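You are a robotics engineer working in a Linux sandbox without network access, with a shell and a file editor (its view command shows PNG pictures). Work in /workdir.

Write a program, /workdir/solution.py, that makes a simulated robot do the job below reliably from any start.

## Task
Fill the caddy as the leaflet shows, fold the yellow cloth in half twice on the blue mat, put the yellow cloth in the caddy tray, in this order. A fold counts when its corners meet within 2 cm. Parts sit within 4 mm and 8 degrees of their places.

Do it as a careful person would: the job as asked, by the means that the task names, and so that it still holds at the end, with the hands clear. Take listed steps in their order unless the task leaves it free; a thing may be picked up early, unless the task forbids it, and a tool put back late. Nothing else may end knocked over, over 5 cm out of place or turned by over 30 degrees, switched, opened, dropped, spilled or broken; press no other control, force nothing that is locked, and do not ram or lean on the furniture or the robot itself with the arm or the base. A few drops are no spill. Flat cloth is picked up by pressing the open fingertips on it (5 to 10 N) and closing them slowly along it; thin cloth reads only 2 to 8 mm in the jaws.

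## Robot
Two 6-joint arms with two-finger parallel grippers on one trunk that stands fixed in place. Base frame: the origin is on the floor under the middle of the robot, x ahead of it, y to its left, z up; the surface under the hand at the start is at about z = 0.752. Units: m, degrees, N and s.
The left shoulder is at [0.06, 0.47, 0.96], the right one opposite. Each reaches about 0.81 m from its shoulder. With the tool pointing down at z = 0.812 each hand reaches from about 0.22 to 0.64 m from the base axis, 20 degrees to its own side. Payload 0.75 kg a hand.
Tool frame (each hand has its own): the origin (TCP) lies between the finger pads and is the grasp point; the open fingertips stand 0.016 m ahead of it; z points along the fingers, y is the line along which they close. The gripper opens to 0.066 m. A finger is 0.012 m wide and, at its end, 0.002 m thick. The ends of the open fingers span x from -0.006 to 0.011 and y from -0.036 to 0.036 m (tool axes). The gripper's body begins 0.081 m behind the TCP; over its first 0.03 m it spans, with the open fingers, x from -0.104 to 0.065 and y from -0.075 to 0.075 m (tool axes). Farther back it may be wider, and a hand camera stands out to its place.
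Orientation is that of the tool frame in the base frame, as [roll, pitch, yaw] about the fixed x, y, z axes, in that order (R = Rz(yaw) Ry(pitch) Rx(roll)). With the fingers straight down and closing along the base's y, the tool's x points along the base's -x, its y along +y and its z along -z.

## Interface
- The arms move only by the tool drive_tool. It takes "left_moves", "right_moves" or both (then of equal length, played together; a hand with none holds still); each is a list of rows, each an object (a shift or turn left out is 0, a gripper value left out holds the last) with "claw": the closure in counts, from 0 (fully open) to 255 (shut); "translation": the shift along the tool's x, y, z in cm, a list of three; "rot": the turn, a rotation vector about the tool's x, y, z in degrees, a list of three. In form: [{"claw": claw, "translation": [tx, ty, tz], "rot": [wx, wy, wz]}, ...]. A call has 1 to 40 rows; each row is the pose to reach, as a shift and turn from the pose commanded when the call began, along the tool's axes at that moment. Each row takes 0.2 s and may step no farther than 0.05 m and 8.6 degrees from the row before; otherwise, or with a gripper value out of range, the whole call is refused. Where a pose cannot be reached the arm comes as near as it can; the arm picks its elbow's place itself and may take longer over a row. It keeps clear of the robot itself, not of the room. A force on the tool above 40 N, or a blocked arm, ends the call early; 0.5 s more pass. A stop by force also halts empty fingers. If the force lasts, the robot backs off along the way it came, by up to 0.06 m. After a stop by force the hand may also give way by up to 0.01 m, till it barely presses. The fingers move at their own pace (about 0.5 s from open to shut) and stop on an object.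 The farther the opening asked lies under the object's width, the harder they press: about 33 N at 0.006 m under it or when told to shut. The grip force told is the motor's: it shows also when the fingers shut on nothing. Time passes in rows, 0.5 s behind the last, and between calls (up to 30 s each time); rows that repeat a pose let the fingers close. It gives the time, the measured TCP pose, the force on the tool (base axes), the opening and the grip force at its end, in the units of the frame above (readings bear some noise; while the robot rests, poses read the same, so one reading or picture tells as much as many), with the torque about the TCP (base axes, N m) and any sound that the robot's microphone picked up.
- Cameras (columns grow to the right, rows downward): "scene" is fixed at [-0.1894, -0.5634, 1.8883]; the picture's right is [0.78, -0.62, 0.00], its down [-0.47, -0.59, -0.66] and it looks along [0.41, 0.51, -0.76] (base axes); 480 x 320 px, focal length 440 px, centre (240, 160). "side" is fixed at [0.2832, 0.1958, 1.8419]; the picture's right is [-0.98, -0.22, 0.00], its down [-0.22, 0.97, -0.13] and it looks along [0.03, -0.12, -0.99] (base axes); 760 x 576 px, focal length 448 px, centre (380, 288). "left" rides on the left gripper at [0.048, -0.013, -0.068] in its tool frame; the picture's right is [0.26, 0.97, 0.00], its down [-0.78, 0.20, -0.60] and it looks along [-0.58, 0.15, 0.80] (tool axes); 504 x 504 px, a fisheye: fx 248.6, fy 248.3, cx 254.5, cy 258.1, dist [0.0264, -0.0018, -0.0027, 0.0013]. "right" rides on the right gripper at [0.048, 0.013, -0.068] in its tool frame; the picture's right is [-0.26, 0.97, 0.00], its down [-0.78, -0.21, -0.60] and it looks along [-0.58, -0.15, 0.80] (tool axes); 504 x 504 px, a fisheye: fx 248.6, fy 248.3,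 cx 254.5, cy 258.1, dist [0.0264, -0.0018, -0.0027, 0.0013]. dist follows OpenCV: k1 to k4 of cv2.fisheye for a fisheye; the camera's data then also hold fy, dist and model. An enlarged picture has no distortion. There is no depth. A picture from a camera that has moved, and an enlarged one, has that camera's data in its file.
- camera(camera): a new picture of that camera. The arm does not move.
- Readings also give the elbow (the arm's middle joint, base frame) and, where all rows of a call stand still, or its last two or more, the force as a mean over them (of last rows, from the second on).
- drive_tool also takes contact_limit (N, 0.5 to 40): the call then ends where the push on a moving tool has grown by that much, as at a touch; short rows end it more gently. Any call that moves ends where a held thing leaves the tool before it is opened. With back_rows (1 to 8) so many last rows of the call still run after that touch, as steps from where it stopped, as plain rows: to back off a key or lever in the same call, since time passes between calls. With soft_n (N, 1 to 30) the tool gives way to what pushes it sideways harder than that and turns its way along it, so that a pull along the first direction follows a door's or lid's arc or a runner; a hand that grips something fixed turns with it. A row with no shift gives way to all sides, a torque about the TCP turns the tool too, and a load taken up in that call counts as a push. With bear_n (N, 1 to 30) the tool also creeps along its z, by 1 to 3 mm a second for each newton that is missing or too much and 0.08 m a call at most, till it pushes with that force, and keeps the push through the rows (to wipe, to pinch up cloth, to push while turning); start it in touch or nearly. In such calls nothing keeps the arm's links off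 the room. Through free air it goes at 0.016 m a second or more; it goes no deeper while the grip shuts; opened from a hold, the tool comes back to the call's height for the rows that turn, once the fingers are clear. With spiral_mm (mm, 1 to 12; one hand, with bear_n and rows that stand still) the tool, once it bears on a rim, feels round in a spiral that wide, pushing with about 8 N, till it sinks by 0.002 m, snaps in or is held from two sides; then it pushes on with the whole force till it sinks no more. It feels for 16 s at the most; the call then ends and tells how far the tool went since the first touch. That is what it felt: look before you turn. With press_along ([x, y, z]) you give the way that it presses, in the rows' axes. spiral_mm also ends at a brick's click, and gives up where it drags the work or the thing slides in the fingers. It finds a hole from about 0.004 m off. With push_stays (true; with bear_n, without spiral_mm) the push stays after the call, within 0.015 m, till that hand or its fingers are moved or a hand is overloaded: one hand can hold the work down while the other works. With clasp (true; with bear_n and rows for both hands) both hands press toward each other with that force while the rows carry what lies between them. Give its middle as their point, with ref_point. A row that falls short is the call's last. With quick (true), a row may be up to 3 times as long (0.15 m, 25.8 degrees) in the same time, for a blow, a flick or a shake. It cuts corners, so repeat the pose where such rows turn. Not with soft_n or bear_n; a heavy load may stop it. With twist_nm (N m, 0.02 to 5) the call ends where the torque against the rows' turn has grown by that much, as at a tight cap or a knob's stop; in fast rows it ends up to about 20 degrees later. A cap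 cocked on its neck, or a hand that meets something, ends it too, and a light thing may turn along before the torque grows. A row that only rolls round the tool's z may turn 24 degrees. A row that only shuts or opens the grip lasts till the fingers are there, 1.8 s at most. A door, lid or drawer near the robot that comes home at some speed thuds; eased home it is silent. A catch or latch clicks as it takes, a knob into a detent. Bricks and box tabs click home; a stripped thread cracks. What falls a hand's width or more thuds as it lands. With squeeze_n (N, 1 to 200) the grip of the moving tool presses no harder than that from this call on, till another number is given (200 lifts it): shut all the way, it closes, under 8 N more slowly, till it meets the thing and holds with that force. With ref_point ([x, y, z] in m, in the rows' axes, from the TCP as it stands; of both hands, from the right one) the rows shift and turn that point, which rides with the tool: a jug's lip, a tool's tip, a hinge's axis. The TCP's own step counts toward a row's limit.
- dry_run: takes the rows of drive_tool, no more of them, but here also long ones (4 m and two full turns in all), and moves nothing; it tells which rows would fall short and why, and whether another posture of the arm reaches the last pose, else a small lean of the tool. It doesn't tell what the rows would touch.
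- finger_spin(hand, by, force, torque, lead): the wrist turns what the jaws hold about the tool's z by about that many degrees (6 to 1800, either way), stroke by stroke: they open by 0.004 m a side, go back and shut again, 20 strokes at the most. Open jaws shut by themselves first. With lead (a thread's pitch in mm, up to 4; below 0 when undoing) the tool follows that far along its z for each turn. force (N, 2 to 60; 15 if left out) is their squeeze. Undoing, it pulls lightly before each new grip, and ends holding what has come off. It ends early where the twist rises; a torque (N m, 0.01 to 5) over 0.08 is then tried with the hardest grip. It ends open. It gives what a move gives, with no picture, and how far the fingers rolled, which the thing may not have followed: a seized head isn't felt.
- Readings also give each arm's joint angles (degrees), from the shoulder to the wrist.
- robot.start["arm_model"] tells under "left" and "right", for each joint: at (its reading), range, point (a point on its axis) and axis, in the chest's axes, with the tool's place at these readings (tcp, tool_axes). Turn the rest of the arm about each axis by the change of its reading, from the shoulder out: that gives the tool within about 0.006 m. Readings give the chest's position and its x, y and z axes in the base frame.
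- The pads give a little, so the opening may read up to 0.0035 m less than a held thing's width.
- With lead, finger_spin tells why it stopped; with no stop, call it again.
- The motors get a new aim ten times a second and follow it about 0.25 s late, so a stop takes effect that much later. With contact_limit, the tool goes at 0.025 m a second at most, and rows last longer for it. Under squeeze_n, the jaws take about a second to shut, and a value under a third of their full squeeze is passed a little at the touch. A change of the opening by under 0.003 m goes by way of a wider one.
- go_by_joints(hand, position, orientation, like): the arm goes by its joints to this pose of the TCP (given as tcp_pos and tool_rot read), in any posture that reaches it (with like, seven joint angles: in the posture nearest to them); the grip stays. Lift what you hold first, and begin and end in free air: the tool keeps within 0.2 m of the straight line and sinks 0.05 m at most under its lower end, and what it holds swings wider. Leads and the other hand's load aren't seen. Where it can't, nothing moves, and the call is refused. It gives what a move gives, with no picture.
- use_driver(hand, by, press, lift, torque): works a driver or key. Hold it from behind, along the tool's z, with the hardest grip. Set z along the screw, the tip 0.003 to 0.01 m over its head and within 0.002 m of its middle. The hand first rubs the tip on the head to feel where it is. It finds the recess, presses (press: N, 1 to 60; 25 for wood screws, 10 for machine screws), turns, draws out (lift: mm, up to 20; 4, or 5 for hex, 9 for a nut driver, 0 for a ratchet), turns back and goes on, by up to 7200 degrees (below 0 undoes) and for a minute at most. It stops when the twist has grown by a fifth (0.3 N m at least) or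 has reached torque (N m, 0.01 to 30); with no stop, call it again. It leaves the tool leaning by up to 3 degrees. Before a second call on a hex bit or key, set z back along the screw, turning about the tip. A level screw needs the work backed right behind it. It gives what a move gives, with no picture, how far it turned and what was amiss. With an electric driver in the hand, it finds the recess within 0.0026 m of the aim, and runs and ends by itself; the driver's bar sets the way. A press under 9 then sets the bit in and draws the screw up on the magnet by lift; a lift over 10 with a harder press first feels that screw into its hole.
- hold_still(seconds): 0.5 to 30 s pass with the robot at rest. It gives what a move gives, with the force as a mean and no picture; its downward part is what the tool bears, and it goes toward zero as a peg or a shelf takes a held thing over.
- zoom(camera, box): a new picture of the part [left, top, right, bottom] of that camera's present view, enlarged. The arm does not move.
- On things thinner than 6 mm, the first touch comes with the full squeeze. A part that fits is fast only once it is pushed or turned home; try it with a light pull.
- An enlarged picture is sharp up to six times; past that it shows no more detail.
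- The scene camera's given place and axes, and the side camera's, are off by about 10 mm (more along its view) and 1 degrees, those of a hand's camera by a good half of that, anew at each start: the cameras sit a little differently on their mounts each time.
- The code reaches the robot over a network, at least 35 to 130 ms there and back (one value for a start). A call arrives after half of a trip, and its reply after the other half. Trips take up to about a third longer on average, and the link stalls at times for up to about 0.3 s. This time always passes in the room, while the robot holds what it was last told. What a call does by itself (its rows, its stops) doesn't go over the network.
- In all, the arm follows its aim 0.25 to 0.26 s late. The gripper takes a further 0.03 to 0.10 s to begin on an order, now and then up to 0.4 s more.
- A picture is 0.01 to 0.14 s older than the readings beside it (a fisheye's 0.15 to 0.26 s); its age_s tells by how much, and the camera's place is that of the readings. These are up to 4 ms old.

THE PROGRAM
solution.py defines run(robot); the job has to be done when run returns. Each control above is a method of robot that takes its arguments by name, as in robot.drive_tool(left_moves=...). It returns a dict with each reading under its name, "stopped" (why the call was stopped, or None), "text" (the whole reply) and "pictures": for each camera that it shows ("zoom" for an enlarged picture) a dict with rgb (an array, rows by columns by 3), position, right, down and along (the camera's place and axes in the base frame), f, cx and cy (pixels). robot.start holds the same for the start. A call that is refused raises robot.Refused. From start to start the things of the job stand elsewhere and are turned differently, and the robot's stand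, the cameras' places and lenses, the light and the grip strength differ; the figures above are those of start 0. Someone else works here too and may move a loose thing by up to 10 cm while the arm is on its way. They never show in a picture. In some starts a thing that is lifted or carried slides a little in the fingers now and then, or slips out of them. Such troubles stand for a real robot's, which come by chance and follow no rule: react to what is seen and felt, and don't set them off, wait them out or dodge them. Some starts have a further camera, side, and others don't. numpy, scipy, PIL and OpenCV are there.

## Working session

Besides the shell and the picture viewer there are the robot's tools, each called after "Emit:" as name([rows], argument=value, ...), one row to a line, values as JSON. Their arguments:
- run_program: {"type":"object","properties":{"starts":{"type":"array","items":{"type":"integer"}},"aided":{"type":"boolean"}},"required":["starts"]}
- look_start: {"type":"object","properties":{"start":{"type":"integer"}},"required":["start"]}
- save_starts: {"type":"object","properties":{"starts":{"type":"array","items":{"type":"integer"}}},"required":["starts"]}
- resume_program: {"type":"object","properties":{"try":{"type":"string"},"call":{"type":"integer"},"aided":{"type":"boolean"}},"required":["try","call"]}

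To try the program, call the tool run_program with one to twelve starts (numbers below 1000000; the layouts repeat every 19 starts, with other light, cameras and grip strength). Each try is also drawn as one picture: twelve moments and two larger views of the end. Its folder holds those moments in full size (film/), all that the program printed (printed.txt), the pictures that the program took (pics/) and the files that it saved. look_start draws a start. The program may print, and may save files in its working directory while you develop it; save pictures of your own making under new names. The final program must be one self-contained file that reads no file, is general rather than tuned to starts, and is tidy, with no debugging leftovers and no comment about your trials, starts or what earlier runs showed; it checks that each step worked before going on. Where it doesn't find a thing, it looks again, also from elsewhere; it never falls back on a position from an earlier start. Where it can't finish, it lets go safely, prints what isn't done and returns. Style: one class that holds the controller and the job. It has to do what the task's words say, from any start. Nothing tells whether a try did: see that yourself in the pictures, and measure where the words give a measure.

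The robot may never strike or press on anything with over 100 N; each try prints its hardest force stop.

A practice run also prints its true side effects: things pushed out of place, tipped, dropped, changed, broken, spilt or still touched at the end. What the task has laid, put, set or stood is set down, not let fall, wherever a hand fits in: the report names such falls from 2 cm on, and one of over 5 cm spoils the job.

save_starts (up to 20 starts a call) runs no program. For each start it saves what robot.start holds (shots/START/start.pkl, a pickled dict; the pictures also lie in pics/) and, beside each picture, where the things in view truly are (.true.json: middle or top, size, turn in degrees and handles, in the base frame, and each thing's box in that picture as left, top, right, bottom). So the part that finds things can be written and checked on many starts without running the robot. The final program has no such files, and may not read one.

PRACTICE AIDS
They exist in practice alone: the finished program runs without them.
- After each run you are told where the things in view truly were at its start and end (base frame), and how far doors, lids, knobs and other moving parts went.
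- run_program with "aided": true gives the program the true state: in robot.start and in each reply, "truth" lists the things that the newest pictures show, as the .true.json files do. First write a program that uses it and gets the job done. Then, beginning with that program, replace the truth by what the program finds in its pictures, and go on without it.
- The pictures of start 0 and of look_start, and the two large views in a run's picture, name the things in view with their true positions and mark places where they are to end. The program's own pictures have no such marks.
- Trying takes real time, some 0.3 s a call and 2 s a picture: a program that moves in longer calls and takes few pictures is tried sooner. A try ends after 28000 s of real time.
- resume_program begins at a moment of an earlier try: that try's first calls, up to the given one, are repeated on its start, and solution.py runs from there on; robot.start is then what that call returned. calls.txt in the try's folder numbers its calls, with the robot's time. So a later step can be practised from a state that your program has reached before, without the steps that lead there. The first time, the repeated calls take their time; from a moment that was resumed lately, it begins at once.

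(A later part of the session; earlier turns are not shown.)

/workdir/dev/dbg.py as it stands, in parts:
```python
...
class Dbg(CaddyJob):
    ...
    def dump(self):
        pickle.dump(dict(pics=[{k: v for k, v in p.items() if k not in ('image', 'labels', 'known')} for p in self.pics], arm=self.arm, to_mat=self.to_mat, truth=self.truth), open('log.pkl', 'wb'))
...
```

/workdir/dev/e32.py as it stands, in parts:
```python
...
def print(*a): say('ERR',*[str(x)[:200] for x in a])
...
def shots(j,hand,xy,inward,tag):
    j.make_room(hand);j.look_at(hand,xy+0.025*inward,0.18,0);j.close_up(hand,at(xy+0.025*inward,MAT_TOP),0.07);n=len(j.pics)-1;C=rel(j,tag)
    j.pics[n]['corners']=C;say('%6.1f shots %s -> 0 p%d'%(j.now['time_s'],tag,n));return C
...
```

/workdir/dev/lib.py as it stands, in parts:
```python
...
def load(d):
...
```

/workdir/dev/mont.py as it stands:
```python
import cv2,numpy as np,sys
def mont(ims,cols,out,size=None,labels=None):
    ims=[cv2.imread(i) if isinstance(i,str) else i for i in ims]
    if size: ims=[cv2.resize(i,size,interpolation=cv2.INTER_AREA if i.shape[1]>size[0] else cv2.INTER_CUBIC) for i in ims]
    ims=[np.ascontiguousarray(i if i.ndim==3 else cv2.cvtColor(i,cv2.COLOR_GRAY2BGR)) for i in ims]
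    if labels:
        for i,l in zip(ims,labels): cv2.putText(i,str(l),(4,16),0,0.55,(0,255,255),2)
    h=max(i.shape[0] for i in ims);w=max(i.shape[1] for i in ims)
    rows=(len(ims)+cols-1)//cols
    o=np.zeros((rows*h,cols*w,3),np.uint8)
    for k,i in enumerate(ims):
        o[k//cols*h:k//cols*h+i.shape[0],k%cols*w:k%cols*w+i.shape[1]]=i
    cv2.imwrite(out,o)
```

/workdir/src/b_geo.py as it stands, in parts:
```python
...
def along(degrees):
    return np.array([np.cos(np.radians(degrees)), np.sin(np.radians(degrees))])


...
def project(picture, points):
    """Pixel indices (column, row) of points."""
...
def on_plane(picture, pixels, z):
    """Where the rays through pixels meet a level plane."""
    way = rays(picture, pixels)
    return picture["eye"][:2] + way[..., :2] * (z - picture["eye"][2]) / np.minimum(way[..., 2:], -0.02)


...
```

View /workdir/v/a.png

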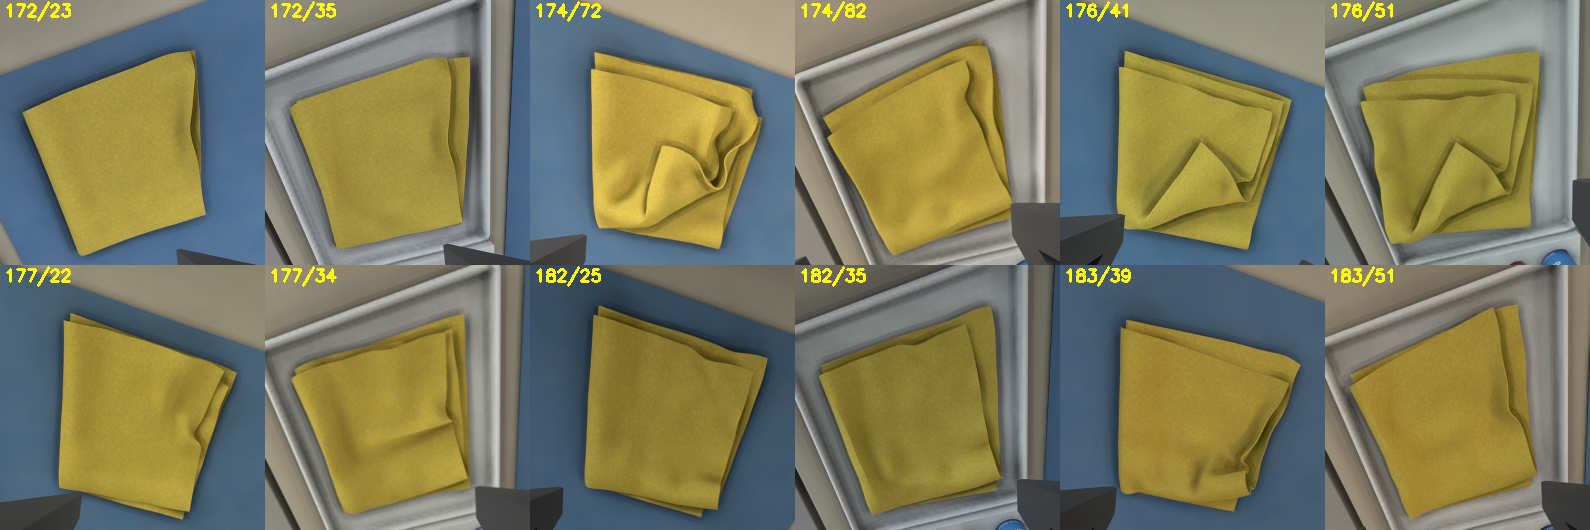

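```bash
cd /workdir
cat > dev/d0.py <<'E'
from lib import *
import re
def data(runs=('042',)):
    D=[]
    for d in sorted(sum([glob.glob(f'runs/{r}_*') for r in runs],[])):
        f=d+'/shots.pkl'
        if not os.path.exists(f):
            L=pickle.load(open(d+'/log.pkl','rb'));T=open(d+'/out.txt').read();S=[]
            for t,i in re.findall(r'shots (\w+) -> 0 p(\d+)',T):
                p=L['pics'][int(i)];p['gain']=L['arm'][p['camera']].gain;p['tag']=t;p['name']=d.split('start')[1]+'/'+i
                if p.get('corners') is not None: S.append(p)
            pickle.dump(S,open(f,'wb'))
        D+=pickle.load(open(f,'rb'))
    for p in D:
        p['image']=cv2.GaussianBlur(p['rgb'].astype(np.float32),(0,0),0.8)*p['gain'];C=p['corners']
        p['two']=p['tag'] in('one','slid2');right=p['two'] and p['camera']=='right'
        p['stack']=C[[3,2]] if right else C[:2] if p['two'] else C;p['inward']=along(45 if right else -45)
    return D
def flat(p,mid,half=0.06,step=0.0004,z=0.758):
    g=np.arange(-half,half,step);X=np.stack(np.meshgrid(mid[0]-g,mid[1]-g,indexing='ij'),-1);u=project(p,np.concatenate([X,np.full((*X.shape[:2],1),z)],-1)).astype(np.float32)
    return cv2.remap(p['image'],u[...,0],u[...,1],cv2.INTER_LINEAR),lambda P:((mid-on_plane(p,project(p,np.atleast_2d(P)),z))[:,::-1]+half)/step
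if __name__=='__main__':
    D=[p for p in data() if p['two']==(sys.argv[1]=='2')];print(len(D),D[0]['rgb'].shape);ims=[];a,b=map(int,sys.argv[2:4])
    for p in D[a:b]:
        im,to=flat(p,p['stack'][0,:2]+0.025*p['inward'],step=0.00045);im=np.clip(im[...,::-1]*200/np.percentile(im[...,0],90),0,255).astype(np.uint8).copy()
        for u,c in zip(to(p['stack'])[::-1],[(0,0,255),(0,255,0),(255,255,0),(255,255,255)]): cv2.circle(im,tuple(np.rint(u).astype(int)),2,c,-1)
        ims.append(im)
    mont(ims,6,'v/a.png',labels=[p['name']+p['tag'] for p in D[a:b]])
E
python3 dev/d0.py 4 0 30
```

```text
40 (504, 504, 3)
```

View /workdir/v/a.png

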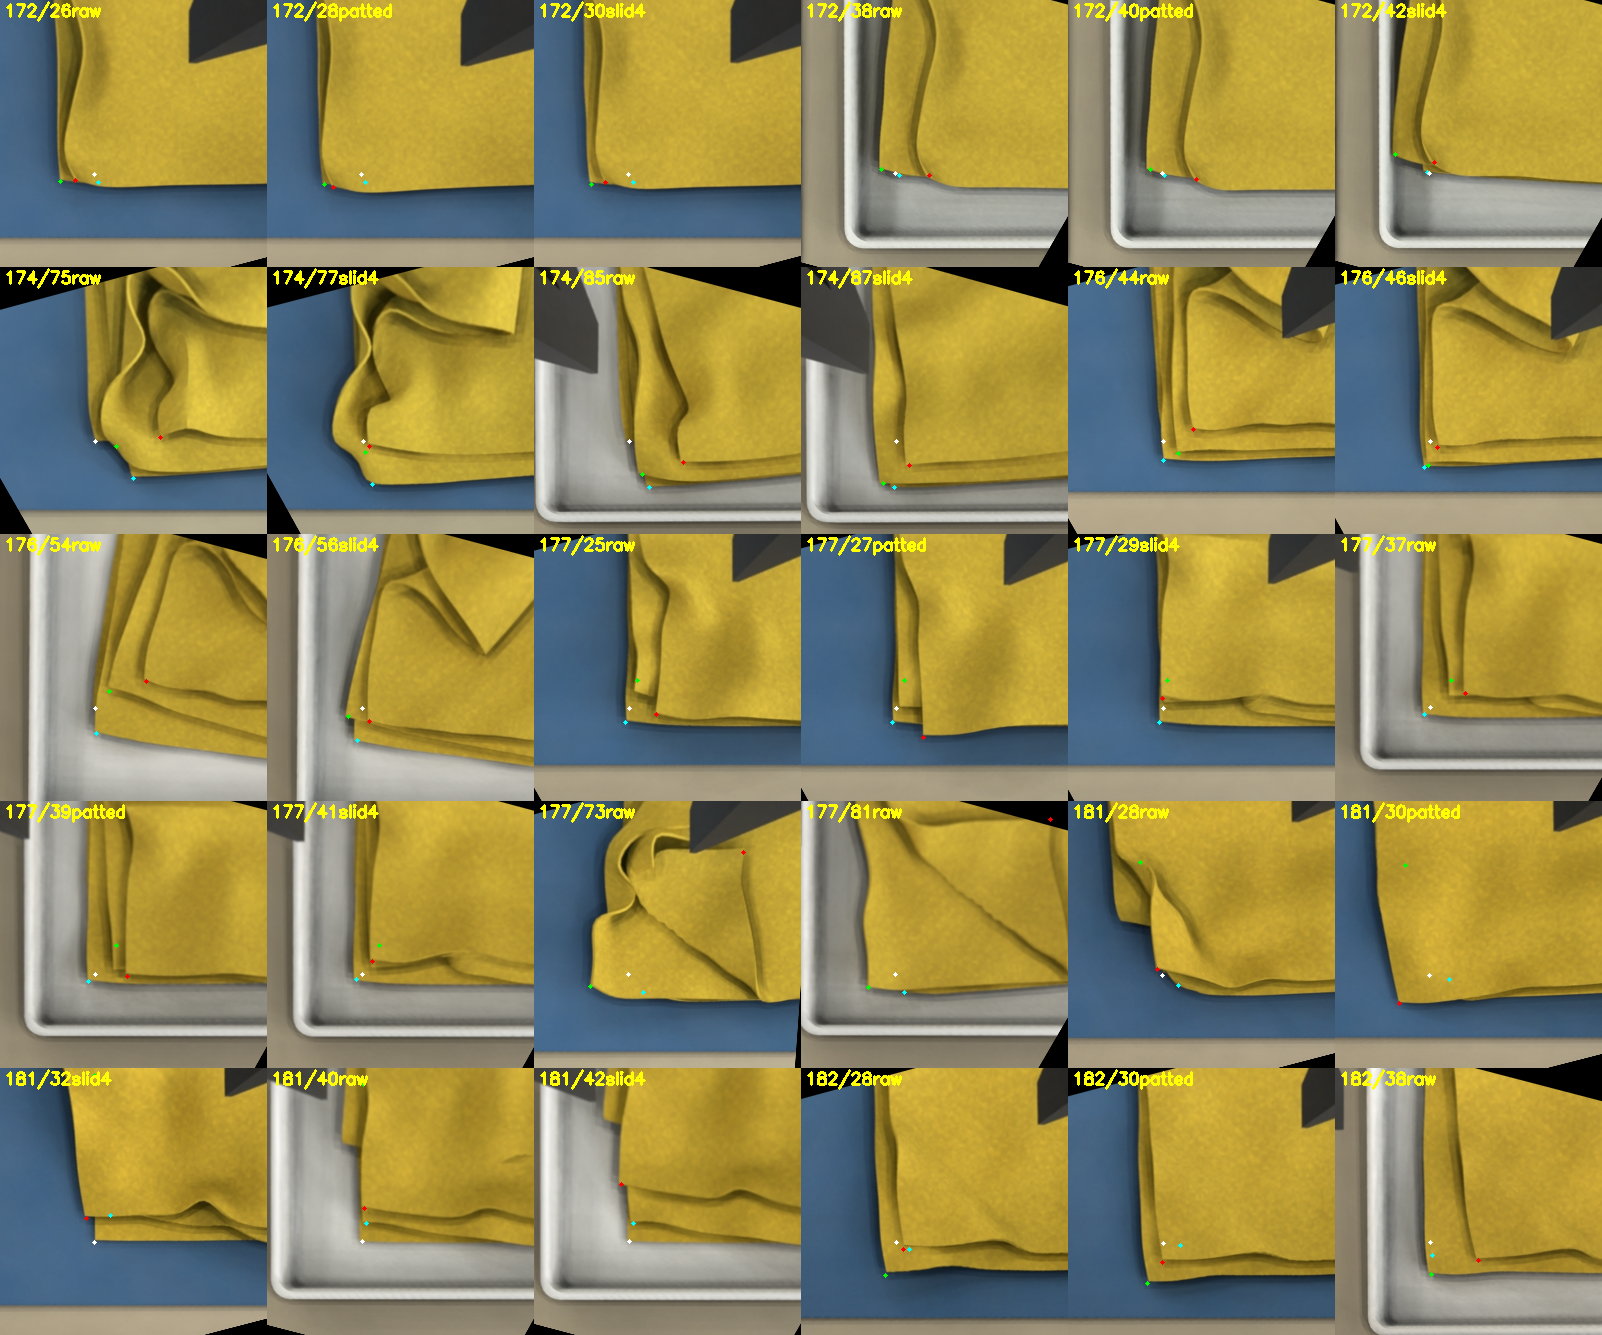

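```bash
cd /workdir; wc -l src/*.py; ls dev; ls runs | tail -30
```

```text
   38 src/a_head.py
  188 src/b_geo.py
  308 src/c_shapes.py
  315 src/d_arm.py
   57 src/e_setup.py
  162 src/f_cloth.py
  330 src/g_items.py
  146 src/h_spread.py
  141 src/i_fold.py
 1685 total
a1.py
a10.py
a11.py
a12.py
a13.py
a14.py
a15.py
a16.py
a17.py
a18.py
a2.py
a3.py
a4.py
a5.py
a6.py
a7.py
a8.py
a9.py
b1.py
b2.py
b3.py
b4.py
b5.py
b6.py
b7.py
build.sh
c.py
cl.py
cl2.py
cl3.py
cl4.py
core0.py
d0.py
dbg.py
e1.py
e10.py
e11.py
e12.py
e13.py
e14.py
e15.py
e16.py
e17.py
e18.py
e19.py
e2.py
e20.py
e21.py
e22.py
e23.py
e24.py
e25.py
e26.py
e27.py
e28.py
e29.py
e3.py
e30.py
e31.py
e32.py
e4.py
e5.py
e6.py
e7.py
e8.py
e9.py
ed.py
f1.py
geo.py
k1.py
k2.py
k3.py
k4.py
kin.py
lib.py
lint.py
mock.py
mock2.py
mont.py
o.sh
p2.py
p3.py
pk.py
r.py
r2.py
s.py
smoke.py
smoke2.py
t.py
t1.py
v.py
w.py
039_start142
039_start143
039_start144
039_start145
039_start151
040_start152
040_start153
040_start155
040_start156
040_start157
040_start158
040_start159
040_start161
040_start162
040_start163
040_start164
040_start170
041_start2
042_start171
042_start172
042_start174
042_start175
042_start176
042_start177
042_start178
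042_start180
042_start181
042_start182
042_start183
042_start189
```

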